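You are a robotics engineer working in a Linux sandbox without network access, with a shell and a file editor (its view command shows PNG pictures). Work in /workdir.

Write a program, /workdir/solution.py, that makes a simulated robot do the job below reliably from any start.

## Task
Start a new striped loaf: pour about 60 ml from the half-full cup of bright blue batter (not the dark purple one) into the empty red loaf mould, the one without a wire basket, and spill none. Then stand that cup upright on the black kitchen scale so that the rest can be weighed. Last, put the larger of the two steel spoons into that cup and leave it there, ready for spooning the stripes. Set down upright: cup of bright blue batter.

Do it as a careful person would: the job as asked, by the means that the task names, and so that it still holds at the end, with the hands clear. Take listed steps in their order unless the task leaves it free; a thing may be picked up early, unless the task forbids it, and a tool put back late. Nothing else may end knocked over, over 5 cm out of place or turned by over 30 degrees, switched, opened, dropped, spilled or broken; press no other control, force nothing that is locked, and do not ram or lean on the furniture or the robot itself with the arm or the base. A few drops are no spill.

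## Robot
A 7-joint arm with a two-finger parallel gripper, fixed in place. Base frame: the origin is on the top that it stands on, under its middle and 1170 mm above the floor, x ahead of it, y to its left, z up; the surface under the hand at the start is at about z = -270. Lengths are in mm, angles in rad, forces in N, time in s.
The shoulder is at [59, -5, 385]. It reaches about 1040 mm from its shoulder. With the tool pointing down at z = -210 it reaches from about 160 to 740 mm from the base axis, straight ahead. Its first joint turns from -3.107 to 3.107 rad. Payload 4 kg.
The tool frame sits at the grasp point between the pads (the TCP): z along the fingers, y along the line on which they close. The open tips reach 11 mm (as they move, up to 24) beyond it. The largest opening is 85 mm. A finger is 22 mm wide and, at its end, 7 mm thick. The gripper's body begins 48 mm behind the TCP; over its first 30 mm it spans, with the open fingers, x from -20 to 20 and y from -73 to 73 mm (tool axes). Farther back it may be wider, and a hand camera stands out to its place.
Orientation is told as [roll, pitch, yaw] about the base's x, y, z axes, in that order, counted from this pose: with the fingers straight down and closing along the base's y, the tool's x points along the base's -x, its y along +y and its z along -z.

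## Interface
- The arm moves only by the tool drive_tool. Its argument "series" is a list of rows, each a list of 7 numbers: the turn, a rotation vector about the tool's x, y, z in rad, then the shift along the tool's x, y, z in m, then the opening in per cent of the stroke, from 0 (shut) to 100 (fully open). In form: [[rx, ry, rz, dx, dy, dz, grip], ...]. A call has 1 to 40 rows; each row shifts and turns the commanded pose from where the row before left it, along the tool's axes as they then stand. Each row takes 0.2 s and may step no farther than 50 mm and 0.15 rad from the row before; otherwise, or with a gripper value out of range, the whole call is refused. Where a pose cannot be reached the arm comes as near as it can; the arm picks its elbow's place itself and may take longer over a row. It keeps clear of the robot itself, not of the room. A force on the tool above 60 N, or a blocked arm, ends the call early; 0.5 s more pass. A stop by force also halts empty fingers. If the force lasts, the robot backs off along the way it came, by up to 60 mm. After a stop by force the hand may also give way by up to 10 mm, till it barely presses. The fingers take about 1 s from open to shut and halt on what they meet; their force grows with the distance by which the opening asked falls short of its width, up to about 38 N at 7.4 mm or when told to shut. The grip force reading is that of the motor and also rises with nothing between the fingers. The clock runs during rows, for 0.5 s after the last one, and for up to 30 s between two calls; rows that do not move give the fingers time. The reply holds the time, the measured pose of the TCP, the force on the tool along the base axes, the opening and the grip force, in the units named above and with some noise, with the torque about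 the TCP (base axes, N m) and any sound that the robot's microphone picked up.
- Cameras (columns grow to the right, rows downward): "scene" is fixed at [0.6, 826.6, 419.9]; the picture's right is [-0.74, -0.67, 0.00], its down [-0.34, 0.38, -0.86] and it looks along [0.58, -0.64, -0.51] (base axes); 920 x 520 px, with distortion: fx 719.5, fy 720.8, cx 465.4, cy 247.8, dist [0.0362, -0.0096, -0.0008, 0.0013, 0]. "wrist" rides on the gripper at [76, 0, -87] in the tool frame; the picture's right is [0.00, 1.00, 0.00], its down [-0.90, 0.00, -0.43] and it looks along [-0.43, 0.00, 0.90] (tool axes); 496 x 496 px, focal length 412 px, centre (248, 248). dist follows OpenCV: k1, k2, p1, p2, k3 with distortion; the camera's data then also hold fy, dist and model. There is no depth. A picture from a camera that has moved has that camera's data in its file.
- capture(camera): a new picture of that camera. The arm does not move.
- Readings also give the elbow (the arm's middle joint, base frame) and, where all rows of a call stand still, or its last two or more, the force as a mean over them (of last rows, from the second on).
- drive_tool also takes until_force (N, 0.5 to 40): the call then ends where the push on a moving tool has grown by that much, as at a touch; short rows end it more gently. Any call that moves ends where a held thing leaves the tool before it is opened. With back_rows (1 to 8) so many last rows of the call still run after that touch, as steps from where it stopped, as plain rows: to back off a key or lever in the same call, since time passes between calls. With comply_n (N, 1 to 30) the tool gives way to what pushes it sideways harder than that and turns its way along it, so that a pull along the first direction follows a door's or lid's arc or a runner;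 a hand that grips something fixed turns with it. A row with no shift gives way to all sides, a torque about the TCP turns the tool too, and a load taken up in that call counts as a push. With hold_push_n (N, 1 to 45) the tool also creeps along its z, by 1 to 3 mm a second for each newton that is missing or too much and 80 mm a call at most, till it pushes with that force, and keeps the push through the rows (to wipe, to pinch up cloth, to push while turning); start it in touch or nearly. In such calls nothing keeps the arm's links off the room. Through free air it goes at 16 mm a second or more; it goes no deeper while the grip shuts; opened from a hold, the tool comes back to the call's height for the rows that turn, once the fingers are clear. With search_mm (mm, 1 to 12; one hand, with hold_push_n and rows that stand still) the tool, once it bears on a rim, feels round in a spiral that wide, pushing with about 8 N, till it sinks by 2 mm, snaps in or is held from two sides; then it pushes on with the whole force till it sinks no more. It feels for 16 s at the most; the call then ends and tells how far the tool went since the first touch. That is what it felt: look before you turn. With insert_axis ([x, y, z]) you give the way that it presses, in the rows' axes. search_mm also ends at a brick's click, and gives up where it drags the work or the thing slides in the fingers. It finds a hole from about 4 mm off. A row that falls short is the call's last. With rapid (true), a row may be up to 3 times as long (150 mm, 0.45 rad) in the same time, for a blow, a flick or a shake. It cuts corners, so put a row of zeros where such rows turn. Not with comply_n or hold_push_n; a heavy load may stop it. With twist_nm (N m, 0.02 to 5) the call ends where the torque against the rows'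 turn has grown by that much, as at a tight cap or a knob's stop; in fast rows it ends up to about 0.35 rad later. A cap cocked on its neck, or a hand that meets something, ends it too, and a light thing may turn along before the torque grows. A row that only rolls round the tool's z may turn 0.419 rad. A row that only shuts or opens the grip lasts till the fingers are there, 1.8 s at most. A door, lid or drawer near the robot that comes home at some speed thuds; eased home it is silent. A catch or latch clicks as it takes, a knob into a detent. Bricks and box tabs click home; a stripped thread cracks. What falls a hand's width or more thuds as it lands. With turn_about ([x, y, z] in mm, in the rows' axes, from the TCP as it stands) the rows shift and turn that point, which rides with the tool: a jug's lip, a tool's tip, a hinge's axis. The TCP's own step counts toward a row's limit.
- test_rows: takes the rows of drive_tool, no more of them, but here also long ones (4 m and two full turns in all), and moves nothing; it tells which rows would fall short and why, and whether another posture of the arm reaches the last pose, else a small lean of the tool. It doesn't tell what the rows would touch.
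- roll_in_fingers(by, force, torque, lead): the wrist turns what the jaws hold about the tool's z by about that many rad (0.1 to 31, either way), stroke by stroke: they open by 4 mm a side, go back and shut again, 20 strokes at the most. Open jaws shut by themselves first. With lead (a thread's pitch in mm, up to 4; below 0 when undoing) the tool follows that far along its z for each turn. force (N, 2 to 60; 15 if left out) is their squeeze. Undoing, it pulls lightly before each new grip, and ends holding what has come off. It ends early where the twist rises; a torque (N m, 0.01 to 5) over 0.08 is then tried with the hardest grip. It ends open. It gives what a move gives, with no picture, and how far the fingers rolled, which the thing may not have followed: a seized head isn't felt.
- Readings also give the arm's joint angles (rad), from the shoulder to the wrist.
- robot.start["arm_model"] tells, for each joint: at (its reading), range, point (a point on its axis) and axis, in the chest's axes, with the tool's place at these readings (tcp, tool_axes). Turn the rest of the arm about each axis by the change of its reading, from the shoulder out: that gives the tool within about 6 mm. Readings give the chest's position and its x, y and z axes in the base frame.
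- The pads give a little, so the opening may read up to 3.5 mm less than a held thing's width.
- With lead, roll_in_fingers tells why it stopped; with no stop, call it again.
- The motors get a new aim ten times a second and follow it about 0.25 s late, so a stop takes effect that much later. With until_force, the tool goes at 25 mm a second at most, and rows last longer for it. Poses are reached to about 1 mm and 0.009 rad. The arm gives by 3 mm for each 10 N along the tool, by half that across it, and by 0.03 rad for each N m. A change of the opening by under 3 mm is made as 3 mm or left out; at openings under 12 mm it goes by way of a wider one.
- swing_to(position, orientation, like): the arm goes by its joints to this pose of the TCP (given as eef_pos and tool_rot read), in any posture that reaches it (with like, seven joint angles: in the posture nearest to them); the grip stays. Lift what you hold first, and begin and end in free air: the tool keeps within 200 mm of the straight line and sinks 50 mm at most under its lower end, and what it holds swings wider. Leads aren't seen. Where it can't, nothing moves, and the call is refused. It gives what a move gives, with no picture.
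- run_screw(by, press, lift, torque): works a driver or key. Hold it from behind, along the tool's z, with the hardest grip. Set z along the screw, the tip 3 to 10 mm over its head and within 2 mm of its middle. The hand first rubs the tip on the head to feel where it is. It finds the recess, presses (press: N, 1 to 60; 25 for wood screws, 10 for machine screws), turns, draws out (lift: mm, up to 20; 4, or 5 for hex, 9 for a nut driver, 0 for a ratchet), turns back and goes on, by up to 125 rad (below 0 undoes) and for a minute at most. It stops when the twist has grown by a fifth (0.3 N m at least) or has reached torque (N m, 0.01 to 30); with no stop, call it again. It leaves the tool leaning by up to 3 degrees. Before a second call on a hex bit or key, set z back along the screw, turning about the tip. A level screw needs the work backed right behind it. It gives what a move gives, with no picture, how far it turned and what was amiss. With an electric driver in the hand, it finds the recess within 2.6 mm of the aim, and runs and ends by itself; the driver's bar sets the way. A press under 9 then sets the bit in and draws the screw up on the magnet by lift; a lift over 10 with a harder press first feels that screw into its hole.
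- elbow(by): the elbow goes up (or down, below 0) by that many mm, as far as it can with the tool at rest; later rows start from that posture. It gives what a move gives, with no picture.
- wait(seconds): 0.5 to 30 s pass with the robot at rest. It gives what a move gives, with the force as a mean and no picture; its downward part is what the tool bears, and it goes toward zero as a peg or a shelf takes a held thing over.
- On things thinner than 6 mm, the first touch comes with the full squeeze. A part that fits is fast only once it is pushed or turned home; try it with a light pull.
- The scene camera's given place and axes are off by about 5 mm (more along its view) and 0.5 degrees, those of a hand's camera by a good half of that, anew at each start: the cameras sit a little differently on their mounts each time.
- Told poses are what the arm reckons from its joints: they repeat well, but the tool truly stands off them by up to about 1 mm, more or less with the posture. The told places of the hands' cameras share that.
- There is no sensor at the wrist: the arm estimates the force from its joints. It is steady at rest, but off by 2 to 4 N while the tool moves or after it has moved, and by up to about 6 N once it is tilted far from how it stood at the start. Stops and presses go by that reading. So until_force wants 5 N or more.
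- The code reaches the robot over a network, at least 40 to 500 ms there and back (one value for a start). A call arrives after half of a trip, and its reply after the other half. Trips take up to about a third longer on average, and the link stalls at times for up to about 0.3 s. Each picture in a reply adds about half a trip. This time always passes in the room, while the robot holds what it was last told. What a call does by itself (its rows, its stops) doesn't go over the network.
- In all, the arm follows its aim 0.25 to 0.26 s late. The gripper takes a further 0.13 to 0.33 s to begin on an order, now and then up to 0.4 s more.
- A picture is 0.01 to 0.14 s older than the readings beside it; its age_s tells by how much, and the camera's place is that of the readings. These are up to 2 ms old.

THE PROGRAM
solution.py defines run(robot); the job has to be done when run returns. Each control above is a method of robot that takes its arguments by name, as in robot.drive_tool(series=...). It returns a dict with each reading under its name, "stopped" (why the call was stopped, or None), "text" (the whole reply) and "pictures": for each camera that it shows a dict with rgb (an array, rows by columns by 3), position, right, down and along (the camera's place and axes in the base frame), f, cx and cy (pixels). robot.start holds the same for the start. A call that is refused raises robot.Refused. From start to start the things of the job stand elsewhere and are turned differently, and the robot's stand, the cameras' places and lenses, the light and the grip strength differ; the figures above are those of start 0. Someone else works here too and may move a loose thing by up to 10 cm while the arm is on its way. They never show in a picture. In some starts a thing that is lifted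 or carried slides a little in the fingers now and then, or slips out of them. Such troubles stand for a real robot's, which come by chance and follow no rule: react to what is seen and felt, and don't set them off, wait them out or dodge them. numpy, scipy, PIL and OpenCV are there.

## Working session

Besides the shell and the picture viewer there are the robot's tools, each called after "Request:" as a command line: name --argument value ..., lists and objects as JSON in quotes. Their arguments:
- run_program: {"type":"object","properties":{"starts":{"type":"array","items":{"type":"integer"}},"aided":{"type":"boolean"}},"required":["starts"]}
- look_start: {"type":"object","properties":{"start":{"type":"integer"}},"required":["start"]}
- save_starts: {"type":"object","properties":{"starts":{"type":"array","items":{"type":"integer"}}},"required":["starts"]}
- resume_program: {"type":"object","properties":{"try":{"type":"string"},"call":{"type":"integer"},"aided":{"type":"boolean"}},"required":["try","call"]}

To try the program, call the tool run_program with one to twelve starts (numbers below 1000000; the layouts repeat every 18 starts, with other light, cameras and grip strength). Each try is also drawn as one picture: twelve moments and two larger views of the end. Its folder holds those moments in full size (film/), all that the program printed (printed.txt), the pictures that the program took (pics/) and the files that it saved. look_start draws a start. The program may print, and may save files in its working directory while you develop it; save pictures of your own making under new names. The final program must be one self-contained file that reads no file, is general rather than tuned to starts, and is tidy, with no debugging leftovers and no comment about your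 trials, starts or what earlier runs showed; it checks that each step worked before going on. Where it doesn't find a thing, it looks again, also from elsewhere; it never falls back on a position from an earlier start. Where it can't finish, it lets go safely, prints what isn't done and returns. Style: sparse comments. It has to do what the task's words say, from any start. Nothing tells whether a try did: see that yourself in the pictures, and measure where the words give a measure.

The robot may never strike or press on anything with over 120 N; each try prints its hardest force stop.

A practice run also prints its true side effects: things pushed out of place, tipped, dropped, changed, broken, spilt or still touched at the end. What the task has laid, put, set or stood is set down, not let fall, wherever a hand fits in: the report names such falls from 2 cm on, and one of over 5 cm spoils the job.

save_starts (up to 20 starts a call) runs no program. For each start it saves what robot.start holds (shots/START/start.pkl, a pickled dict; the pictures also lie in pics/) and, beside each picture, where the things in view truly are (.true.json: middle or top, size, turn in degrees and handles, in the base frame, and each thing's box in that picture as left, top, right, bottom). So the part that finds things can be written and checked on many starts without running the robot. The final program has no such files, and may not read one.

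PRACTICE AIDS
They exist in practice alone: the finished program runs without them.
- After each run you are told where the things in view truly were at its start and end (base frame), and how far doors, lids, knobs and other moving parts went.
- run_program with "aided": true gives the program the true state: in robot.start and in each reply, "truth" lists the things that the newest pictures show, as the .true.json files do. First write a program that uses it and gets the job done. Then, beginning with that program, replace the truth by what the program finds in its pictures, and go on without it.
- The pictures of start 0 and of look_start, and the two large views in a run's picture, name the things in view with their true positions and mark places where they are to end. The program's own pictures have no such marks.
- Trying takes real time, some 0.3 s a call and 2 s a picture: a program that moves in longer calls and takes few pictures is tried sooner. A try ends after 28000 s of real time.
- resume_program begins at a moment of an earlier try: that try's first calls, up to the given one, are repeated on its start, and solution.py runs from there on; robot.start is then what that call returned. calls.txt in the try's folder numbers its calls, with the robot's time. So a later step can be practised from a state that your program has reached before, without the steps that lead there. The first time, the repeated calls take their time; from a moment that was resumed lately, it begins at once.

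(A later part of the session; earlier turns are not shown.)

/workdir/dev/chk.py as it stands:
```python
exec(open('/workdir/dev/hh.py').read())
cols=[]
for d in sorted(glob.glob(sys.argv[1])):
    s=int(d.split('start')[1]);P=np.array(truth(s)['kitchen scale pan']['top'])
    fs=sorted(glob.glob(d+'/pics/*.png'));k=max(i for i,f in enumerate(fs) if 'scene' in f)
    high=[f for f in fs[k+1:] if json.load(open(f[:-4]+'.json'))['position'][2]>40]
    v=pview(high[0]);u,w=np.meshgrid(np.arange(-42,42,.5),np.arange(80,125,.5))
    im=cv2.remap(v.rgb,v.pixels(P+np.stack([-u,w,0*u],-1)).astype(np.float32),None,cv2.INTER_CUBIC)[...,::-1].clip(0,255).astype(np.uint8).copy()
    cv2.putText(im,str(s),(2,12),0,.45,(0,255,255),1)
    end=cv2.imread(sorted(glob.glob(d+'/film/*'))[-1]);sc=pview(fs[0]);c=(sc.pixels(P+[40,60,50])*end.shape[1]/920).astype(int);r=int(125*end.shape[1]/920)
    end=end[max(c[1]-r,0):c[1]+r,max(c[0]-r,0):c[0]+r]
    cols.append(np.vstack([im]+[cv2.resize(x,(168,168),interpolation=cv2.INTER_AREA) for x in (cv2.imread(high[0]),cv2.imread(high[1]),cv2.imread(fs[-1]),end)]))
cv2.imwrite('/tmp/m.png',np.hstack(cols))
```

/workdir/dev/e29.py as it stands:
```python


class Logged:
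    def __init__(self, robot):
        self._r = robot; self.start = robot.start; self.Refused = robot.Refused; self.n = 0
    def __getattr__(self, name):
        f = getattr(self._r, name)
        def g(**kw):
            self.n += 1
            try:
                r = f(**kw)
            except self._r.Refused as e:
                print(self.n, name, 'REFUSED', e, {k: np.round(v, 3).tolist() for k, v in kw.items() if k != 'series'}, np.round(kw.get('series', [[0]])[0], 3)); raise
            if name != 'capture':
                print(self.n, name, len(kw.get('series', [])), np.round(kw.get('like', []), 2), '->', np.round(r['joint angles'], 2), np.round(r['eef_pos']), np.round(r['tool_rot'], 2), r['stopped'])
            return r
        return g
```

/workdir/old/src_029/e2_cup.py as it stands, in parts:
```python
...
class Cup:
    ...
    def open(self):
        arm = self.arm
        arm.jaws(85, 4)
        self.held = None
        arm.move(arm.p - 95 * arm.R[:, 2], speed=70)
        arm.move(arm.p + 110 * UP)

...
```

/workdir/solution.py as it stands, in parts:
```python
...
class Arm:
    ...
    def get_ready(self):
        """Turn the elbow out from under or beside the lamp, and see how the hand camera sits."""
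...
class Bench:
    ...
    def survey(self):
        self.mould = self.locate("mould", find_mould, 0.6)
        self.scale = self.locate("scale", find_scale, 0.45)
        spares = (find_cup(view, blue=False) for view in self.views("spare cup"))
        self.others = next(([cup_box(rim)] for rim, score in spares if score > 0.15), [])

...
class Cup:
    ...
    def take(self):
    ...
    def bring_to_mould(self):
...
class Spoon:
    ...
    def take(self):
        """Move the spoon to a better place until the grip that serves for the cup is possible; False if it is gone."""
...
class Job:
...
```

Request:
run_program --starts '[160,900047,900120,900277,17,16]'

```text
start 160: the program ran to its end; ended at 95 s after 57 calls; force stops 0; side effects: none; picture: runs/059_start160/film.png
truly, at the start (base frame, mm): cup of blue batter middle [325.0, 376.0, -220.0], turned -165.0 degrees; empty loaf mould middle [684.0, 347.0, -222.0], turned 14.0 degrees; kitchen scale pan top [370.0, 182.0, -251.0], turned 180.0 degrees; spoon middle [663.0, 512.0, -261.0], turned -161.0 degrees; lid middle [340.0, 20.0, -161.0], turned 170.0 degrees; alcohol spray trigger middle [404.0, -150.0, -90.0], turned to -0.0 degrees (shut 0.0, open 20.0); bottle of patchouli oil middle [340.0, 20.0, -213.0], turned 170.0 degrees; kitchen scale middle [370.0, 200.0, -260.0], turned 180.0 degrees; alcohol spray middle [378.0, -135.0, -158.0], turned 150.0 degrees; teaspoon middle [435.0, 79.0, -263.0], turned -99.0 degrees; kitchen roll middle [230.0, -150.0, -155.0], turned 180.0 degrees; kitchen scale tare button middle [315.0, 286.0, -251.0], slid to -0.0 (shut 0.0, open 2.0); microwave plug middle [305.0, -241.0, -100.0], turned 180.0 degrees; swirl stick middle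 [225.0, 220.0, -267.0], turned -89.0 degrees; empty mixing cup middle [125.0, 280.0, -220.0], turned 180.0 degrees
truly, at the end (base frame, mm): cup of blue batter middle [324.0, 378.0, -220.0], turned -164.0 degrees; empty loaf mould middle [684.0, 347.0, -222.0], turned 14.0 degrees; kitchen scale pan top [370.0, 182.0, -251.0], turned 180.0 degrees; spoon middle [663.0, 512.0, -261.0], turned -161.0 degrees; kitchen scale tare button middle [315.0, 286.0, -251.0], slid to -0.0 (shut 0.0, open 2.0); empty mixing cup middle [125.0, 280.0, -220.0], turned 180.0 degrees; swirl stick middle [225.0, 220.0, -267.0], turned -89.0 degrees; kitchen scale middle [370.0, 200.0, -260.0], turned 180.0 degrees; sponge middle [-40.0, 295.0, -254.0]; soap trimming middle [-81.0, 447.0, -266.0], turned -155.0 degrees; microwave door middle [-34.0, 142.0, -129.0], turned to 0.0 degrees (shut 0.0, open 100.0); lid middle [340.0, 20.0, -161.0], turned 170.0 degrees; bottle of patchouli oil middle [340.0, 20.0, -213.0], turned 170.0 degrees; teaspoon middle [435.0, 79.0, -263.0], turned -99.0 degrees
truly, parts that move: alcohol spray trigger turns from 0 (shut) to 20 (open) degrees: -0 at the start, -0 to -0 on the way, -0 at the end; kitchen scale tare button slides from 0 (shut) to 2 (open) mm: -0 at the start, -0 to -0 on the way, -0 at the end; microwave door turns from 0 (shut) to 100 (open) degrees: 0 at the start, 0 to 0 on the way, 0 at the end
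Stopping: row 1 steps farther than a row can; nothing moved.
Not done: pour 60 ml into the mould; stand the cup on the scale; put the large spoon in the cup.

start 900047: the program ran to its end; ended at 113 s after 57 calls; force stops 0; side effects: none; picture: runs/059_start900047/film.png
truly, at the start (base frame, mm): cup of blue batter middle [332.0, 374.0, -220.0], turned -10.0 degrees; empty loaf mould middle [630.0, 331.0, -222.0], turned 171.0 degrees; kitchen scale pan top [370.0, 182.0, -251.0], turned 180.0 degrees; spoon middle [387.0, 516.0, -261.0], turned -1.0 degrees; lid middle [340.0, 20.0, -161.0], turned 170.0 degrees; alcohol spray trigger middle [404.0, -150.0, -90.0], turned to -0.0 degrees (shut 0.0, open 20.0); bottle of patchouli oil middle [340.0, 20.0, -213.0], turned 170.0 degrees; kitchen scale middle [370.0, 200.0, -260.0], turned 180.0 degrees; teaspoon middle [435.0, 79.0, -263.0], turned -99.0 degrees; kitchen scale tare button middle [315.0, 286.0, -251.0], slid to -0.0 (shut 0.0, open 2.0); alcohol spray middle [378.0, -135.0, -158.0], turned 150.0 degrees; kitchen roll middle [230.0, -150.0, -155.0], turned 180.0 degrees; swirl stick middle [225.0, 220.0, -267.0], turned -89.0 degrees; microwave plug middle [305.0, -241.0, -100.0], turned 180.0 degrees; empty mixing cup middle [125.0, 280.0, -220.0], turned 180.0 degrees
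truly, at the end (base frame, mm): cup of blue batter middle [327.0, 374.0, -220.0], turned -6.0 degrees; empty loaf mould middle [630.0, 331.0, -222.0], turned 171.0 degrees; kitchen scale pan top [370.0, 182.0, -251.0], turned 180.0 degrees; spoon middle [387.0, 516.0, -261.0], turned -1.0 degrees; kitchen scale tare button middle [315.0, 286.0, -251.0], slid to -0.0 (shut 0.0, open 2.0); empty mixing cup middle [125.0, 280.0, -220.0], turned 180.0 degrees; swirl stick middle [225.0, 220.0, -267.0], turned -89.0 degrees; kitchen scale middle [370.0, 200.0, -260.0], turned 180.0 degrees; sponge middle [-40.0, 295.0, -254.0]; lid middle [340.0, 20.0, -161.0], turned 170.0 degrees; bottle of patchouli oil middle [340.0, 20.0, -213.0], turned 170.0 degrees; teaspoon middle [435.0, 79.0, -263.0], turned -99.0 degrees; microwave door middle [-34.0, 142.0, -129.0], turned to 0.0 degrees (shut 0.0, open 100.0)
truly, parts that move: alcohol spray trigger turns from 0 (shut) to 20 (open) degrees: -0 at the start, -0 to -0 on the way, -0 at the end; kitchen scale tare button slides from 0 (shut) to 2 (open) mm: -0 at the start, -0 to -0 on the way, -0 at the end; microwave door turns from 0 (shut) to 100 (open) degrees: 0 at the start, 0 to 0 on the way, 0 at the end
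Stopping: row 1 steps farther than a row can; nothing moved.
Not done: pour 60 ml into the mould; stand the cup on the scale; put the large spoon in the cup.

start 900120: the program ran to its end; ended at 246 s after 110 calls; force stops 0; side effects: none; picture: runs/059_start900120/film.png
truly, at the start (base frame, mm): cup of blue batter middle [387.0, 384.0, -220.0], turned -157.0 degrees; empty loaf mould middle [723.0, 378.0, -222.0], turned -17.0 degrees; kitchen scale pan top [420.0, 182.0, -251.0], turned 180.0 degrees; spoon middle [541.0, 535.0, -261.0], turned -2.0 degrees; lid middle [390.0, 20.0, -161.0], turned 170.0 degrees; alcohol spray trigger middle [454.0, -150.0, -90.0], turned to -0.0 degrees (shut 0.0, open 20.0); bottle of patchouli oil middle [390.0, 20.0, -213.0], turned 170.0 degrees; kitchen roll middle [280.0, -150.0, -155.0], turned 180.0 degrees; alcohol spray middle [428.0, -135.0, -158.0], turned 150.0 degrees; microwave plug middle [355.0, -241.0, -100.0], turned 180.0 degrees; kitchen scale middle [420.0, 200.0, -260.0], turned 180.0 degrees; teaspoon middle [485.0, 79.0, -263.0], turned -99.0 degrees; kitchen scale tare button middle [365.0, 286.0, -251.0], slid to -0.0 (shut 0.0, open 2.0); swirl stick middle [275.0, 220.0, -267.0], turned -89.0 degrees; microwave door middle [16.0, 142.0, -129.0], turned to 0.0 degrees (shut 0.0, open 100.0); empty mixing cup middle [175.0, 280.0, -220.0], turned 180.0 degrees
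truly, at the end (base frame, mm): cup of blue batter middle [418.0, 187.0, -201.0], turned 175.0 degrees; empty loaf mould middle [723.0, 378.0, -222.0], turned -17.0 degrees; kitchen scale pan top [420.0, 182.0, -251.0], turned 180.0 degrees; spoon middle [430.0, 155.0, -163.0], turned 112.0 degrees; lid middle [390.0, 20.0, -161.0], turned 170.0 degrees; kitchen scale middle [420.0, 200.0, -260.0], turned 180.0 degrees; kitchen scale tare button middle [365.0, 286.0, -251.0], slid to -0.0 (shut 0.0, open 2.0); bottle of patchouli oil middle [390.0, 20.0, -213.0], turned 170.0 degrees; teaspoon middle [485.0, 79.0, -263.0], turned -100.0 degrees; swirl stick middle [275.0, 220.0, -267.0], turned -89.0 degrees; empty mixing cup middle [175.0, 280.0, -220.0], turned 180.0 degrees; alcohol spray trigger middle [454.0, -150.0, -90.0], turned to -0.0 degrees (shut 0.0, open 20.0); alcohol spray middle [428.0, -135.0, -158.0], turned 150.0 degrees; kitchen roll middle [280.0, -150.0, -155.0], turned 180.0 degrees; wire basket middle [752.0, 135.0, -213.0], turned -169.0 degrees; rainbow soap loaf middle [750.0, 134.0, -218.0]
truly, parts that move: alcohol spray trigger turns from 0 (shut) to 20 (open) degrees: -0 at the start, -0 to -0 on the way, -0 at the end; kitchen scale tare button slides from 0 (shut) to 2 (open) mm: -0 at the start, -0 to -0 on the way, -0 at the end; microwave door turns from 0 (shut) to 100 (open) degrees: 0 at the start, 0 to 0 on the way, 0 at the end
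Done.

start 900277: the program ran to its end; ended at 252 s after 130 calls; force stops 0; side effects: none; picture: runs/059_start900277/film.png
truly, at the start (base frame, mm): cup of blue batter middle [371.0, 372.0, -220.0], turned -91.0 degrees; empty loaf mould middle [688.0, 372.0, -222.0], turned -5.0 degrees; kitchen scale pan top [370.0, 182.0, -251.0], turned 180.0 degrees; spoon middle [454.0, 527.0, -261.0], turned -118.0 degrees; lid middle [340.0, 20.0, -161.0], turned 170.0 degrees; alcohol spray trigger middle [404.0, -150.0, -90.0], turned to -0.0 degrees (shut 0.0, open 20.0); bottle of patchouli oil middle [340.0, 20.0, -213.0], turned 170.0 degrees; alcohol spray middle [378.0, -135.0, -158.0], turned 150.0 degrees; kitchen roll middle [230.0, -150.0, -155.0], turned 180.0 degrees; kitchen scale middle [370.0, 200.0, -260.0], turned 180.0 degrees; teaspoon middle [435.0, 79.0, -263.0], turned -99.0 degrees; microwave plug middle [305.0, -241.0, -100.0], turned 180.0 degrees; kitchen scale tare button middle [315.0, 286.0, -251.0], slid to -0.0 (shut 0.0, open 2.0); swirl stick middle [225.0, 220.0, -267.0], turned -89.0 degrees; cup of yellow batter middle [520.0, -125.0, -220.0], turned -175.0 degrees
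truly, at the end (base frame, mm): cup of blue batter middle [372.0, 189.0, -201.0], turned -117.0 degrees; empty loaf mould middle [688.0, 372.0, -222.0], turned -5.0 degrees; kitchen scale pan top [370.0, 182.0, -251.0], turned 180.0 degrees; spoon middle [393.0, 164.0, -165.0], turned 131.0 degrees; lid middle [340.0, 20.0, -161.0], turned 170.0 degrees; kitchen scale middle [370.0, 200.0, -260.0], turned 180.0 degrees; kitchen scale tare button middle [315.0, 286.0, -251.0], slid to -0.0 (shut 0.0, open 2.0); bottle of patchouli oil middle [340.0, 20.0, -213.0], turned 170.0 degrees; teaspoon middle [435.0, 79.0, -263.0], turned -100.0 degrees; swirl stick middle [225.0, 220.0, -267.0], turned -89.0 degrees; empty mixing cup middle [125.0, 280.0, -220.0], turned 180.0 degrees; alcohol spray trigger middle [404.0, -150.0, -90.0], turned to -0.0 degrees (shut 0.0, open 20.0); alcohol spray middle [378.0, -135.0, -158.0], turned 150.0 degrees; wire basket middle [702.0, 135.0, -213.0], turned -169.0 degrees; rainbow soap loaf middle [700.0, 134.0, -218.0]; kitchen roll middle [230.0, -150.0, -155.0], turned 180.0 degrees
truly, parts that move: alcohol spray trigger turns from 0 (shut) to 20 (open) degrees: -0 at the start, -0 to -0 on the way, -0 at the end; kitchen scale tare button slides from 0 (shut) to 2 (open) mm: -0 at the start, -0 to -0 on the way, -0 at the end; microwave door turns from 0 (shut) to 100 (open) degrees: 0 at the start, 0 to 0 on the way, 0 at the end
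Done.

start 17: the program ran to its end; ended at 224 s after 112 calls; force stops 0; side effects: none; picture: runs/059_start17/film.png
truly, at the start (base frame, mm): cup of blue batter middle [450.0, 370.0, -220.0], turned 180.0 degrees; empty loaf mould middle [684.0, 357.0, -222.0], turned -179.0 degrees; kitchen scale pan top [370.0, 182.0, -251.0], turned 180.0 degrees; spoon middle [589.0, 466.0, -261.0], turned -11.0 degrees; lid middle [340.0, 20.0, -161.0], turned 170.0 degrees; alcohol spray trigger middle [404.0, -150.0, -90.0], turned to -0.0 degrees (shut 0.0, open 20.0); bottle of patchouli oil middle [340.0, 20.0, -213.0], turned 170.0 degrees; kitchen scale middle [370.0, 200.0, -260.0], turned 180.0 degrees; teaspoon middle [435.0, 79.0, -263.0], turned -99.0 degrees; kitchen scale tare button middle [315.0, 286.0, -251.0], slid to -0.0 (shut 0.0, open 2.0); alcohol spray middle [378.0, -135.0, -158.0], turned 150.0 degrees; kitchen roll middle [230.0, -150.0, -155.0], turned 180.0 degrees; swirl stick middle [225.0, 220.0, -267.0], turned -89.0 degrees; microwave plug middle [305.0, -241.0, -100.0], turned 180.0 degrees; empty mixing cup middle [125.0, 280.0, -220.0], turned 180.0 degrees
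truly, at the end (base frame, mm): cup of blue batter middle [371.0, 190.0, -201.0], turned 133.0 degrees; empty loaf mould middle [684.0, 357.0, -222.0], turned -179.0 degrees; kitchen scale pan top [370.0, 182.0, -251.0], turned 180.0 degrees; spoon middle [378.0, 156.0, -163.0], turned 103.0 degrees; lid middle [340.0, 20.0, -161.0], turned 170.0 degrees; kitchen scale middle [370.0, 200.0, -260.0], turned 180.0 degrees; kitchen scale tare button middle [315.0, 286.0, -251.0], slid to -0.0 (shut 0.0, open 2.0); bottle of patchouli oil middle [340.0, 20.0, -213.0], turned 170.0 degrees; teaspoon middle [435.0, 79.0, -263.0], turned -100.0 degrees; swirl stick middle [225.0, 220.0, -267.0], turned -89.0 degrees; empty mixing cup middle [125.0, 280.0, -220.0], turned 180.0 degrees; alcohol spray trigger middle [404.0, -150.0, -90.0], turned to -0.0 degrees (shut 0.0, open 20.0); alcohol spray middle [378.0, -135.0, -158.0], turned 150.0 degrees; wire basket middle [702.0, 135.0, -213.0], turned -169.0 degrees; rainbow soap loaf middle [700.0, 134.0, -218.0]; kitchen roll middle [230.0, -150.0, -155.0], turned 180.0 degrees
truly, parts that move: alcohol spray trigger turns from 0 (shut) to 20 (open) degrees: -0 at the start, -0 to -0 on the way, -0 at the end; kitchen scale tare button slides from 0 (shut) to 2 (open) mm: -0 at the start, -0 to -0 on the way, -0 at the end; microwave door turns from 0 (shut) to 100 (open) degrees: 0 at the start, 0 to 0 on the way, 0 at the end
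Done.

start 16: the program ran to its end; ended at 315 s after 151 calls; force stops 0; side effects: none; picture: runs/059_start16/film.png
truly, at the start (base frame, mm): cup of blue batter middle [325.0, 376.0, -220.0], turned -165.0 degrees; empty loaf mould middle [684.0, 347.0, -222.0], turned 14.0 degrees; kitchen scale pan top [370.0, 182.0, -251.0], turned 180.0 degrees; spoon middle [663.0, 512.0, -261.0], turned -161.0 degrees; cup of green batter middle [830.0, 10.0, -220.0], turned 180.0 degrees; rainbow soap loaf middle [700.0, 134.0, -218.0]; wire basket middle [702.0, 135.0, -213.0], turned -169.0 degrees; loaf mould middle [700.0, 135.0, -217.0], turned -169.0 degrees; cup of purple batter middle [730.0, -115.0, -220.0], turned -165.0 degrees; cup of orange batter middle [625.0, -100.0, -220.0], turned 170.0 degrees; cup of red batter middle [935.0, -120.0, -220.0], turned -150.0 degrees; infrared thermometer middle [1067.0, -8.0, -196.0], turned -105.0 degrees; trigger of the thermometer middle [1066.0, -10.0, -185.0], slid to -0.0 (shut 0.0, open 5.0); cup of yellow batter middle [520.0, -125.0, -220.0], turned -175.0 degrees; alcohol spray trigger middle [404.0, -150.0, -90.0], turned to -0.0 degrees (shut 0.0, open 20.0)
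truly, at the end (base frame, mm): cup of blue batter middle [369.0, 185.0, -201.0], turned 160.0 degrees; empty loaf mould middle [684.0, 347.0, -222.0], turned 14.0 degrees; kitchen scale pan top [370.0, 182.0, -251.0], turned 180.0 degrees; spoon middle [399.0, 168.0, -163.0], turned 149.0 degrees; lid middle [340.0, 20.0, -161.0], turned 170.0 degrees; kitchen scale middle [370.0, 200.0, -260.0], turned 180.0 degrees; kitchen scale tare button middle [315.0, 286.0, -251.0], slid to -0.0 (shut 0.0, open 2.0); bottle of patchouli oil middle [340.0, 20.0, -213.0], turned 170.0 degrees; teaspoon middle [435.0, 79.0, -263.0], turned -100.0 degrees; swirl stick middle [225.0, 220.0, -267.0], turned -89.0 degrees; empty mixing cup middle [125.0, 280.0, -220.0], turned 180.0 degrees; alcohol spray trigger middle [404.0, -150.0, -90.0], turned to -0.0 degrees (shut 0.0, open 20.0); alcohol spray middle [378.0, -135.0, -158.0], turned 150.0 degrees; wire basket middle [702.0, 135.0, -213.0], turned -169.0 degrees; rainbow soap loaf middle [700.0, 134.0, -218.0]; kitchen roll middle [230.0, -150.0, -155.0], turned 180.0 degrees
truly, parts that move: trigger of the thermometer slides from 0 (shut) to 5 (open) mm: -0 at the start, -0 to -0 on the way, -0 at the end; alcohol spray trigger turns from 0 (shut) to 20 (open) degrees: -0 at the start, -0 to -0 on the way, -0 at the end; kitchen scale tare button slides from 0 (shut) to 2 (open) mm: -0 at the start, -0 to -0 on the way, -0 at the end; microwave door turns from 0 (shut) to 100 (open) degrees: 0 at the start, 0 to 0 on the way, 0 at the end
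Trying again: the fingers missed the spoon's handle.
Done.
```

```bash
cd /workdir && n=$(ls -d runs/*_start900047 | tail -1 | cut -c6-8); for d in runs/${n}_*; do echo "== $d"; cut -c1-200 $(find $d -name log.txt); done; python3 dev/chk.py "runs/${n}_*"
```

```text
== runs/059_start16
approach -17 48 [ 1.76  1.66  0.13  1.3  -2.18 -1.18  0.24]
approach -49 100 [ 1.5   1.56  0.08  1.41 -2.42 -1.25  0.19]
== runs/059_start160
approach -31 60 [-1.48 -1.72 -2.98  0.96 -2.4  -1.39  0.46]
refused _run_module_as_main/_run_code/pour/take/go/swing [-1.47 -1.54 -2.85  1.19 -1.52 -0.78 -0.32]
short _run_module_as_main/_run_code/pour/bring_to_mould/carry/glide/move 8 0.38 [-1.67 -2.2  -1.8   1.52 -3.05  0.38  0.95] None
short _run_module_as_main/_run_code/pour/bring_to_mould/carry/glide/move 15 0.88 [-1.7  -2.2  -1.78  1.56 -3.07  0.52  1.02] None
approach -31 60 [-1.48 -1.72 -2.98  0.96 -2.4  -1.39  0.46]
short _run_module_as_main/_run_code/let_go/let_go/stand/release/move 24 0.0 [-1.53 -2.18 -2.85  0.11 -2.57 -1.71  0.73] None
== runs/059_start17
approach -7 100 [-1.48 -1.61 -2.92  1.54 -1.82 -0.97  0.05]
refused _run_module_as_main/_run_code/pour/take/go/swing [-1.48 -1.47 -2.81  1.58 -1.13 -0.5  -0.59]
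refused _run_module_as_main/_run_code/pour/take/go/swing [-1.48 -1.61 -2.92  1.54 -1.82 -0.97  0.05]
approach -55 100 [-1.64 -1.6  -2.87  1.26 -2.65 -1.27  0.4 ]
== runs/059_start900047
approach -32 60 [-1.48 -1.72 -2.94  0.96 -2.44 -1.37  0.48]
refused _run_module_as_main/_run_code/pour/take/go/swing [-1.48 -1.54 -2.82  1.19 -1.55 -0.77 -0.3 ]
short _run_module_as_main/_run_code/pour/bring_to_mould/carry/glide/move 4 0.45 [-1.48 -2.2  -1.92  1.58 -3.07  0.21  0.89] None
short _run_module_as_main/_run_code/pour/bring_to_mould/carry/glide/move 12 0.93 [-1.48 -2.2  -1.91  1.63 -3.05  0.31  0.9 ] None
approach -32 60 [-1.48 -1.72 -2.94  0.96 -2.44 -1.37  0.48]
short _run_module_as_main/_run_code/let_go/let_go/stand/glide/move 4 0.02 [-1.61 -2.2  -2.9   0.28 -2.4  -1.58  0.61] None
short _run_module_as_main/_run_code/let_go/let_go/stand/move 10 0.02 [-1.63 -2.2  -3.05  0.28 -2.23 -1.6   0.59] None
short _run_module_as_main/_run_code/let_go/let_go/stand/release/move 48 0.01 [-1.57 -2.2  -3.07  0.2  -2.26 -1.68  0.62] None
== runs/059_start900120
approach -22 100 [-1.48 -1.65 -3.    1.13 -2.22 -1.26  0.4 ]
refused _run_module_as_main/_run_code/pour/take/go/swing [-1.47 -1.49 -2.85  1.31 -1.41 -0.7  -0.35]
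approach -52 100 [-1.7  -1.59 -2.87  1.3  -2.54 -1.2   0.4 ]
== runs/059_start900277
approach -29 100 [-1.48 -1.68 -2.95  0.99 -2.38 -1.35  0.49]
refused _run_module_as_main/_run_code/pour/take/go/swing [-1.47 -1.52 -2.83  1.21 -1.51 -0.75 -0.29]
approach -55 100 [-1.65 -1.6  -2.87  1.26 -2.65 -1.27  0.41]Traceback (most recent call last):
  File "/workdir/dev/chk.py", line 7, in <module>
    v=pview(high[0]);u,w=np.meshgrid(np.arange(-42,42,.5),np.arange(80,125,.5))
            ~~~~^^^
IndexError: list index out of range
```

```bash
cd /workdir && cp dev/e29.py dev/e33.py && cat >> dev/e33.py <<'EOF'
import sys
def run(robot):
    np.set_printoptions(suppress=True, linewidth=200)
    sys.stdout = open('log.txt', 'w')
    job = Job(Logged(robot))
    job.arm.get_ready(); job.bench.survey()
    print('--take'); job.cup.take(); print('--bring', job.bench.mould.middle, job.bench.mould.yaw, job.cup.held)
    job.cup.bring_to_mould()
    sys.stdout.flush()
EOF
cat src/*.py dev/e33.py > solution.py
```

```text
(no output)
```

Request:
run_program --starts '[160,900277]'

```text
start 160: the program ran to its end; ended at 64 s after 43 calls; force stops 0; side effects: cup blue is still touched; picture: runs/060_start160/film.png
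truly, at the start (base frame, mm): cup of blue batter middle [325.0, 376.0, -220.0], turned -165.0 degrees; empty loaf mould middle [684.0, 347.0, -222.0], turned 14.0 degrees; kitchen scale pan top [370.0, 182.0, -251.0], turned 180.0 degrees; spoon middle [663.0, 512.0, -261.0], turned -161.0 degrees; lid middle [340.0, 20.0, -161.0], turned 170.0 degrees; alcohol spray trigger middle [404.0, -150.0, -90.0], turned to -0.0 degrees (shut 0.0, open 20.0); bottle of patchouli oil middle [340.0, 20.0, -213.0], turned 170.0 degrees; kitchen scale middle [370.0, 200.0, -260.0], turned 180.0 degrees; alcohol spray middle [378.0, -135.0, -158.0], turned 150.0 degrees; teaspoon middle [435.0, 79.0, -263.0], turned -99.0 degrees; kitchen roll middle [230.0, -150.0, -155.0], turned 180.0 degrees; kitchen scale tare button middle [315.0, 286.0, -251.0], slid to -0.0 (shut 0.0, open 2.0); microwave plug middle [305.0, -241.0, -100.0], turned 180.0 degrees; swirl stick middle [225.0, 220.0, -267.0], turned -89.0 degrees; empty mixing cup middle [125.0, 280.0, -220.0], turned 180.0 degrees
truly, at the end (base frame, mm): cup of blue batter middle [663.0, 303.0, -84.0], turned -123.0 degrees; empty loaf mould middle [684.0, 347.0, -222.0], turned 14.0 degrees; kitchen scale pan top [370.0, 182.0, -251.0], turned 180.0 degrees; spoon middle [663.0, 512.0, -261.0], turned -161.0 degrees; wire basket middle [702.0, 135.0, -213.0], turned -169.0 degrees; rainbow soap loaf middle [700.0, 134.0, -218.0]; loaf mould middle [700.0, 135.0, -217.0], turned -169.0 degrees; pink spatula spoon middle [958.0, 287.0, -266.0], turned -137.0 degrees; kitchen scale middle [370.0, 200.0, -260.0], turned 180.0 degrees; cup of green batter middle [830.0, 10.0, -220.0], turned 180.0 degrees; teaspoon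 middle [435.0, 79.0, -263.0], turned -99.0 degrees; kitchen scale tare button middle [315.0, 286.0, -251.0], slid to -0.0 (shut 0.0, open 2.0); cup of orange batter middle [625.0, -100.0, -220.0], turned 170.0 degrees; lid middle [340.0, 20.0, -161.0], turned 170.0 degrees; bottle of patchouli oil middle [340.0, 20.0, -213.0], turned 170.0 degrees; cup of purple batter middle [730.0, -115.0, -220.0], turned -165.0 degrees
truly, parts that move: alcohol spray trigger turns from 0 (shut) to 20 (open) degrees: -0 at the start, -0 to -0 on the way, -0 at the end; kitchen scale tare button slides from 0 (shut) to 2 (open) mm: -0 at the start, -0 to -0 on the way, -0 at the end; microwave door turns from 0 (shut) to 100 (open) degrees: 0 at the start, 0 to 0 on the way, 0 at the end

start 900277: the program ran to its end; ended at 68 s after 43 calls; force stops 0; side effects: cup blue is still touched; picture: runs/060_start900277/film.png
truly, at the start (base frame, mm): cup of blue batter middle [371.0, 372.0, -220.0], turned -91.0 degrees; empty loaf mould middle [688.0, 372.0, -222.0], turned -5.0 degrees; kitchen scale pan top [370.0, 182.0, -251.0], turned 180.0 degrees; spoon middle [454.0, 527.0, -261.0], turned -118.0 degrees; lid middle [340.0, 20.0, -161.0], turned 170.0 degrees; alcohol spray trigger middle [404.0, -150.0, -90.0], turned to -0.0 degrees (shut 0.0, open 20.0); bottle of patchouli oil middle [340.0, 20.0, -213.0], turned 170.0 degrees; alcohol spray middle [378.0, -135.0, -158.0], turned 150.0 degrees; kitchen roll middle [230.0, -150.0, -155.0], turned 180.0 degrees; kitchen scale middle [370.0, 200.0, -260.0], turned 180.0 degrees; teaspoon middle [435.0, 79.0, -263.0], turned -99.0 degrees; microwave plug middle [305.0, -241.0, -100.0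], turned 180.0 degrees; kitchen scale tare button middle [315.0, 286.0, -251.0], slid to -0.0 (shut 0.0, open 2.0); swirl stick middle [225.0, 220.0, -267.0], turned -89.0 degrees; cup of yellow batter middle [520.0, -125.0, -220.0], turned -175.0 degrees
truly, at the end (base frame, mm): cup of blue batter middle [664.0, 336.0, -89.0], turned -3.0 degrees; empty loaf mould middle [688.0, 372.0, -222.0], turned -5.0 degrees; kitchen scale pan top [370.0, 182.0, -251.0], turned 180.0 degrees; spoon middle [454.0, 527.0, -261.0], turned -118.0 degrees; wire basket middle [702.0, 135.0, -213.0], turned -169.0 degrees; rainbow soap loaf middle [700.0, 134.0, -218.0]; loaf mould middle [700.0, 135.0, -217.0], turned -169.0 degrees; kitchen scale middle [370.0, 200.0, -260.0], turned 180.0 degrees; cup of green batter middle [830.0, 10.0, -220.0], turned 180.0 degrees; teaspoon middle [435.0, 79.0, -263.0], turned -99.0 degrees
truly, parts that move: alcohol spray trigger turns from 0 (shut) to 20 (open) degrees: -0 at the start, -0 to -0 on the way, -0 at the end; kitchen scale tare button slides from 0 (shut) to 2 (open) mm: -0 at the start, -0 to -0 on the way, -0 at the end; microwave door turns from 0 (shut) to 100 (open) degrees: 0 at the start, 0 to 0 on the way, 0 at the end
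```

```bash
cd /workdir && n=$(ls -d runs/*_start900277 | tail -1 | cut -c6-8); for d in runs/${n}_*; do echo "== $d"; sed -n '/--take/,$p' $(find $d -name log.txt) | cut -c1-170; done
```

```text
== runs/060_start160
--take
17 swing_to 0 [-1.48 -1.17 -2.63  1.65  0.34  0.44 -1.95] -> [-1.46 -1.18 -2.59  1.65  0.24  0.44 -1.87] [322. 446.  29.] [0.   0.61 2.93] None
19 swing_to 0 [-1.47 -1.36 -2.72  1.42 -0.64 -0.17 -1.09] -> [-1.47 -1.36 -2.71  1.42 -0.63 -0.16 -1.1 ] [245. 680. -31.] [-0.6   0.42  2.95] None
20 swing_to REFUSED it found no way there; nothing moved {'position': [323.973, 670.662, -6.595], 'orientation': [-0.98, 0.747, 2.441], 'like': [-1.475, -1.538, -2.846, 1
21 drive_tool 9 [] -> [-1.46 -1.54 -2.82  1.2  -1.53 -0.75 -0.33] [324. 670.  -7.] [-0.98  0.74  2.44] None
22 swing_to 0 [-1.48 -1.72 -2.98  0.96 -2.4  -1.38  0.47] -> [-1.48 -1.72 -2.96  0.96 -2.42 -1.38  0.47] [274. 406. -71.] [-0.    1.19  2.59] None
23 drive_tool 7 [] -> [-1.5  -2.11 -2.83  0.36 -2.58 -1.54  0.61] [ 275.  406. -192.] [-0.    1.19  2.59] None
25 drive_tool 3 [] -> [-1.52 -2.11 -2.82  0.41 -2.57 -1.48  0.6 ] [ 295.  395. -202.] [-0.    1.19  2.59] None
27 drive_tool 5 [] -> [-1.55 -2.11 -2.8   0.5  -2.56 -1.39  0.57] [ 321.  378. -214.] [0.   1.18 2.61] None
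29 drive_tool 1 [] -> [-1.56 -2.12 -2.8   0.46 -2.56 -1.42  0.58] [ 320.  378. -214.] [0.   1.19 2.59] None
30 drive_tool 4 [] -> [-1.55 -2.12 -2.8   0.46 -2.56 -1.42  0.58] [ 320.  378. -213.] [-0.    1.19  2.59] None
32 drive_tool 3 [] -> [-1.53 -2.06 -2.8   0.57 -2.56 -1.37  0.56] [ 320.  378. -198.] [-0.    1.19  2.59] None
--bring [ 686.   346.  -222.5] 0.23561944901923448 [array([40.61518822, -0.07678805, -8.66998952]), array([ 0.91700235, -0.00120198, -0.39888   ])]
34 drive_tool 9 [] -> [-1.46 -1.72 -2.78  1.09 -2.55 -1.18  0.52] [320. 379. -81.] [0.   1.17 2.6 ] None
35 elbow 0 [] -> [-1.52 -1.7  -2.89  1.09 -2.42 -1.22  0.45] [320. 379. -81.] [0.   1.17 2.6 ] None
36 drive_tool 26 [] -> [-1.65 -2.2  -1.78  1.39 -2.07  0.14 -0.12] [655. 299. -84.] [-0.01  1.15  3.06] None
37 elbow 0 [] -> [-1.67 -2.13 -1.89  1.39 -2.72  0.07  0.63] [655. 298. -84.] [-0.01  1.15  3.06] None
38 drive_tool 11 [] -> [-1.66 -2.2  -1.83  1.48 -3.08  0.25  0.95] [655. 298. -81.] [-0.01  1.15 -3.11] None
39 elbow 0 [] -> [-1.66 -2.2  -1.83  1.47 -3.08  0.25  0.95] [655. 298. -82.] [-0.01  1.15 -3.1 ] None
40 drive_tool 20 [] -> [-1.67 -2.21 -1.8   1.53 -3.06  0.4   0.96] [657. 302. -76.] [ 0.02  1.11 -3.  ] None
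41 elbow 0 [] -> [-1.67 -2.21 -1.8   1.53 -3.06  0.4   0.96] [656. 302. -77.] [ 0.02  1.11 -3.  ] None
== runs/060_start900277
--take
17 swing_to 0 [-1.48 -1.17 -2.63  1.65  0.34  0.44 -1.95] -> [-1.46 -1.18 -2.58  1.65  0.22  0.44 -1.85] [323. 446.  29.] [0.   0.61 2.93] None
19 swing_to 0 [-1.47 -1.35 -2.7   1.43 -0.65 -0.16 -1.07] -> [-1.46 -1.35 -2.7   1.43 -0.59 -0.16 -1.14] [252. 676. -26.] [-0.6   0.43  2.96] None
20 swing_to REFUSED it found no way there; nothing moved {'position': [329.158, 672.514, 4.579], 'orientation': [-0.967, 0.772, 2.467], 'like': [-1.475, -1.515, -2.828, 1
21 drive_tool 8 [] -> [-1.45 -1.52 -2.79  1.21 -1.54 -0.73 -0.3 ] [328. 673.   5.] [-0.97  0.77  2.46] None
22 swing_to 0 [-1.48 -1.68 -2.95  0.99 -2.38 -1.35  0.49] -> [-1.47 -1.68 -2.92  1.   -2.41 -1.34  0.5 ] [287. 420. -56.] [-0.    1.19  2.63] None
23 drive_tool 7 [] -> [-1.49 -2.05 -2.81  0.46 -2.56 -1.48  0.62] [ 288.  421. -177.] [-0.    1.19  2.63] None
25 drive_tool 5 [] -> [-1.54 -2.06 -2.79  0.52 -2.54 -1.38  0.6 ] [ 323.  400. -193.] [-0.    1.19  2.63] None
27 drive_tool 9 [] -> [-1.6  -2.09 -2.75  0.58 -2.52 -1.27  0.58] [ 368.  375. -214.] [0.01 1.18 2.65] None
29 drive_tool 1 [] -> [-1.6  -2.1  -2.75  0.54 -2.52 -1.3   0.59] [ 367.  376. -213.] [-0.    1.19  2.63] None
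30 drive_tool 4 [] -> [-1.6  -2.1  -2.75  0.54 -2.52 -1.3   0.59] [ 366.  377. -212.] [-0.    1.19  2.63] None
32 drive_tool 3 [] -> [-1.59 -2.05 -2.75  0.64 -2.52 -1.26  0.57] [ 367.  376. -198.] [-0.    1.19  2.63] None
--bring [ 692.   372.  -222.5] -0.07853981633974486 [array([39.65238944,  0.07342297, -7.21936831]), array([ 0.91303664,  0.00341344, -0.40786327])]
34 drive_tool 9 [] -> [-1.51 -1.71 -2.73  1.14 -2.5  -1.06  0.54] [365. 377. -80.] [0.01 1.16 2.65] None
35 elbow 0 [] -> [-1.64 -1.67 -2.98  1.15 -2.2  -1.18  0.39] [366. 377. -80.] [0.01 1.15 2.64] None
36 drive_tool 23 [] -> [-1.81 -1.88 -2.22  1.34 -1.23 -0.29 -0.46] [656. 339. -81.] [0.   1.14 3.13] None
37 elbow 0 [] -> [-2.29 -1.64 -3.04  1.36 -0.92 -0.97  0.06] [657. 338. -81.] [0.   1.15 3.12] None
38 drive_tool 10 [] -> [-2.29 -1.71 -2.63  1.56 -0.15 -1.14 -0.57] [658. 333. -81.] [ 0.02  1.14 -2.63] None
39 elbow 0 [] -> [-2.57 -1.64 -2.99  1.57 -0.02 -1.2  -0.17] [658. 333. -80.] [ 0.    1.15 -2.64] None
40 drive_tool 10 [] -> [-2.59 -1.75 -2.51  1.36  0.51 -1.42 -0.58] [661. 330. -81.] [ 0.02  1.14 -2.11] None
41 elbow 0 [] -> [-2.86 -1.64 -2.94  1.38  0.8  -1.19 -0.24] [661. 330. -80.] [ 0.02  1.15 -2.11] None
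```

```bash
cd /workdir; ls; wc -l src/*.py; cat src/b_arm.py
```

```text
build.sh
dev
final.sh
old
pics
runs
shots
solution.py
src
start0
  142 src/a_kin.py
  174 src/b_arm.py
  206 src/c_see.py
   99 src/d_cup.py
   60 src/d_spoon.py
   65 src/e1_bench.py
  188 src/e2_cup.py
  227 src/e3_spoon.py
   91 src/f_run.py
 1252 total


class Box:
    """An upright box: middle, half sizes, the heading of its first side and the radius of its corners."""

    def __init__(self, middle, half, yaw=0.0, corner=0.0):
        self.middle, self.half, self.yaw, self.corner = np.array(middle, float), np.array(half, float), yaw, corner
        self.axes = turn(yaw * UP)

    @classmethod
    def between(cls, low, high):
        return cls(np.add(high, low) / 2, np.subtract(high, low) / 2)

    def distance(self, points):
        beyond = np.abs((points - self.middle) @ self.axes) - self.half
        aside = np.linalg.norm(np.maximum(beyond[..., :2] + self.corner, 0), axis=-1) - self.corner
        return np.hypot(np.maximum(aside, 0), np.maximum(beyond[..., 2], 0))

    def corners(self):
        return self.middle + (np.mgrid[-1:2:2, -1:2:2, -1:2:2].reshape(3, -1).T * self.half) @ self.axes.T


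LAMP = Box.between([210, -215, 555], [515, 255, 1500])
KEEP_OUT = [LAMP,
            Box.between([-500, -400, COUNTER], [195, 210, 10]),
            Box.between([195, -400, COUNTER], [1200, -45, -40]),
            Box.between([515, -45, COUNTER], [1200, 215, -155]),
            Box.between([-500, -400, -1200], [1500, 660, COUNTER])]
CROWDED = Box.between([-500, -400, COUNTER], [1500, 660, -140])
CAMERA = np.array([76.0, 0.0, -87.0])
HAND = np.array([[0, 0, z, 47] for z in (-309, -260, -210, -160)] + [[0, 0, -105, 41]]
                + [[76, y, -102, 19] for y in (-30, 0, 30)] + [[0, y, -62, 20] for y in (-50, 50)], float)


class Arm:
    def __init__(self, robot):
        self.robot = robot
        self.kin = Kinematics(robot.start)
        self.opening, self.mount = 85.0, np.zeros(3)
        self.read(robot.start)

    def read(self, reply):
        self.p = np.array(reply["eef_pos"], float)
        self.R = Rotation.from_euler("xyz", reply["tool_rot"]).as_matrix() @ TOOL_DOWN
        self.q = np.array(reply["joint angles"], float)
        self.gap, self.squeeze, self.stopped = reply["finger_gap"], reply["grasp_force"], reply["stopped"]

    def rows(self, poses):
        p, R, series = self.p, self.R, []
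        for p_next, R_next in poses:
            step = np.r_[R.T @ turn_between(R, R_next), R.T @ (p_next - p) / 1000, self.opening / 0.85]
            series.append(np.minimum(step, 100).tolist())
            p, R = p_next, R_next
        return series

    def follow(self, poses, **stops):
        """Drive through the poses; False if the arm was stopped on the way."""
        for first in range(0, len(poses), 40):
            self.read(self.robot.drive_tool(series=self.rows(poses[first:first + 40]), **stops))
            if self.stopped:
                return False
        return True

    def move(self, p, R=None, speed=150, spin=0.5, **stops):
        goal = (np.array(p, float), self.R if R is None else R)
        return self.follow(line((self.p, self.R), goal, speed, spin), **stops)

    def glide(self, p, R=None, **how):
        if not self.move(p, R, **how):
            raise Setback(f"the arm was stopped: {self.stopped}")

    def jaws(self, opening, rows=2):
        self.opening = float(np.clip(opening, 0, 85))
        self.follow([(self.p, self.R)] * rows)

    def raise_elbow(self):
        self.read(self.robot.elbow(by=150))

    def wait(self, seconds):
        self.read(self.robot.wait(seconds=seconds))

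    def look(self, camera="wrist"):
        view = View(self.robot.capture(camera=camera)["pictures"][camera], self.p, self.R)
        if camera == "wrist":
            view.origin = self.p + self.R @ CAMERA + self.mount @ view.axes
            inner, tip = self.gap / 2 - 1, 27 - 0.15 * self.gap
            finger = np.array([[x, y, z] for x in (-13, 13)
                               for y, z in ((inner, tip), (inner + 12, tip), (inner, -60), (inner + 36, -45))])
            for side in (-1, 1):
                view.hide(self.p + (finger * [1, side, 1]) @ self.R.T)
        else:
            for point, radius in zip(*self.body(self.q)):
                view.hide(point + 1.3 * radius * ring(unit(point - view.origin), np.linspace(0, 6, 12)))
        return view

    def body(self, q, opening=85):
        """Balls that stand for the links, the hand, its camera and its fingers."""
        p, R, joints, _ = self.kin.forward(q)
        hand = np.vstack([HAND, [[0, side * (opening / 2 + out), z, 14]
                                 for side in (-1, 1) for out, z in ((5, 0), (15, -28))]])
        links = np.vstack([np.linspace(joints[1], joints[3], 6), np.linspace(joints[3], joints[5], 5)])
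        return np.vstack([links, p + hand[:, :3] @ R.T]), np.r_[np.full(11, 55.0), hand[:, 3]]

    def clearance(self, q, boxes=(), opening=85):
        points, radii = self.body(q, opening)
        return min((box.distance(points) - radii).min() for box in (*KEEP_OUT, *boxes))

    def rehearse(self, q, poses, boxes=(), opening=85):
        """The posture after straight moves from q through the poses; None if they are out of reach or touch a box."""
        last = self.kin.forward(q)[:2]
        for pose in poses:
            for step in line(last, pose, 350, 1.2):
                q = self.kin.solve(*step, q)
                if q is None or abs(q[5]) > 1.9 or q[3] < 0.15 or self.clearance(q, boxes, opening) < 0:
                    return None
            last = pose
        return q

    def postures(self, p, R, boxes=()):
        """Postures that reach the pose without touching anything, the most comfortable first."""
        found = []
        for swivel in (0.1, 0.3, 0.55, 0.85, -0.2):
            for q in self.kin.postures(p, R, swivel):
                if abs(q[5]) < 1.85 and self.clearance(q, boxes) > 3:
                    strain = abs(swivel - 0.1) + 3 * max(0.35 - self.kin.margin(q), 0) + 2 * max(0.3 - abs(q[5]), 0)
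                    found.append((strain + 0.1 * np.abs(q - self.q).sum(), q))
        return [q for _, q in sorted(found, key=lambda f: f[0])]

    def swing(self, goal):
        """Go by the joints, in pieces short enough for the arm to take the straight way."""
        for q in np.linspace(self.q, goal, int(np.abs(goal - self.q).max() / 0.9) + 2)[1:]:
            p, R = self.kin.forward(q)[:2]
            angles = Rotation.from_matrix(R @ TOOL_DOWN).as_euler("xyz")
            try:
                self.read(self.robot.swing_to(position=p.tolist(), orientation=angles.tolist(), like=q.tolist()))
            except self.robot.Refused:
                self.move(p, R)
            if self.stopped:
                raise Setback(f"the arm was stopped: {self.stopped}")

    def hub(self, q):
        """A posture clear of everything, with the wrist as in q."""
        return self.kin.mirror(np.r_[1.6, 1.4, 0.4, 0.7, q[4:]])

    def go(self, goal):
        """Swing to a posture over the things on the counter, by way of the hub if need be."""
        for route in ([goal], [self.hub(self.q), goal], [self.hub(goal), goal],
                      [self.hub(self.q), self.hub(goal), goal]):
            way = np.vstack([np.linspace(a, b, 16) for a, b in zip([self.q] + route, route)])
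            room = [self.clearance(q, [CROWDED]) for q in way]
            if min(room) >= min(25, room[0] - 5, room[-1] - 5):
                break
        for q in route:
            self.swing(q)

    def peer(self, target, azimuth, distance):
        """Look down at a place with the hand camera; None if no posture does that."""
        for dip, turned in ((55, 0), (45, 0), (55, -0.5), (45, 0.5)):
            R = aim(azimuth + turned, rad(dip))
            found = self.postures(target - R @ (CAMERA + distance * np.array([-0.33, 0, 0.94])), R, [CROWDED])
            if found:
                self.go(found[0])
                return self.look()
        return None

    def get_ready(self):
        """Turn the elbow out from under or beside the lamp, and see how the hand camera sits."""
        first = self.look()
        if self.kin.forward(self.q)[2][3, 1] < 170 and abs(self.q[1]) > 1.2:
            self.swing(np.r_[self.q[0], np.sign(self.q[1]) * 1.46, self.q[2:]])
        hub = self.hub(self.q)
        self.swing(np.r_[hub[0], self.q[1:]])
        self.swing(hub)
        self.mount = find_mount([self.look(), first])
```

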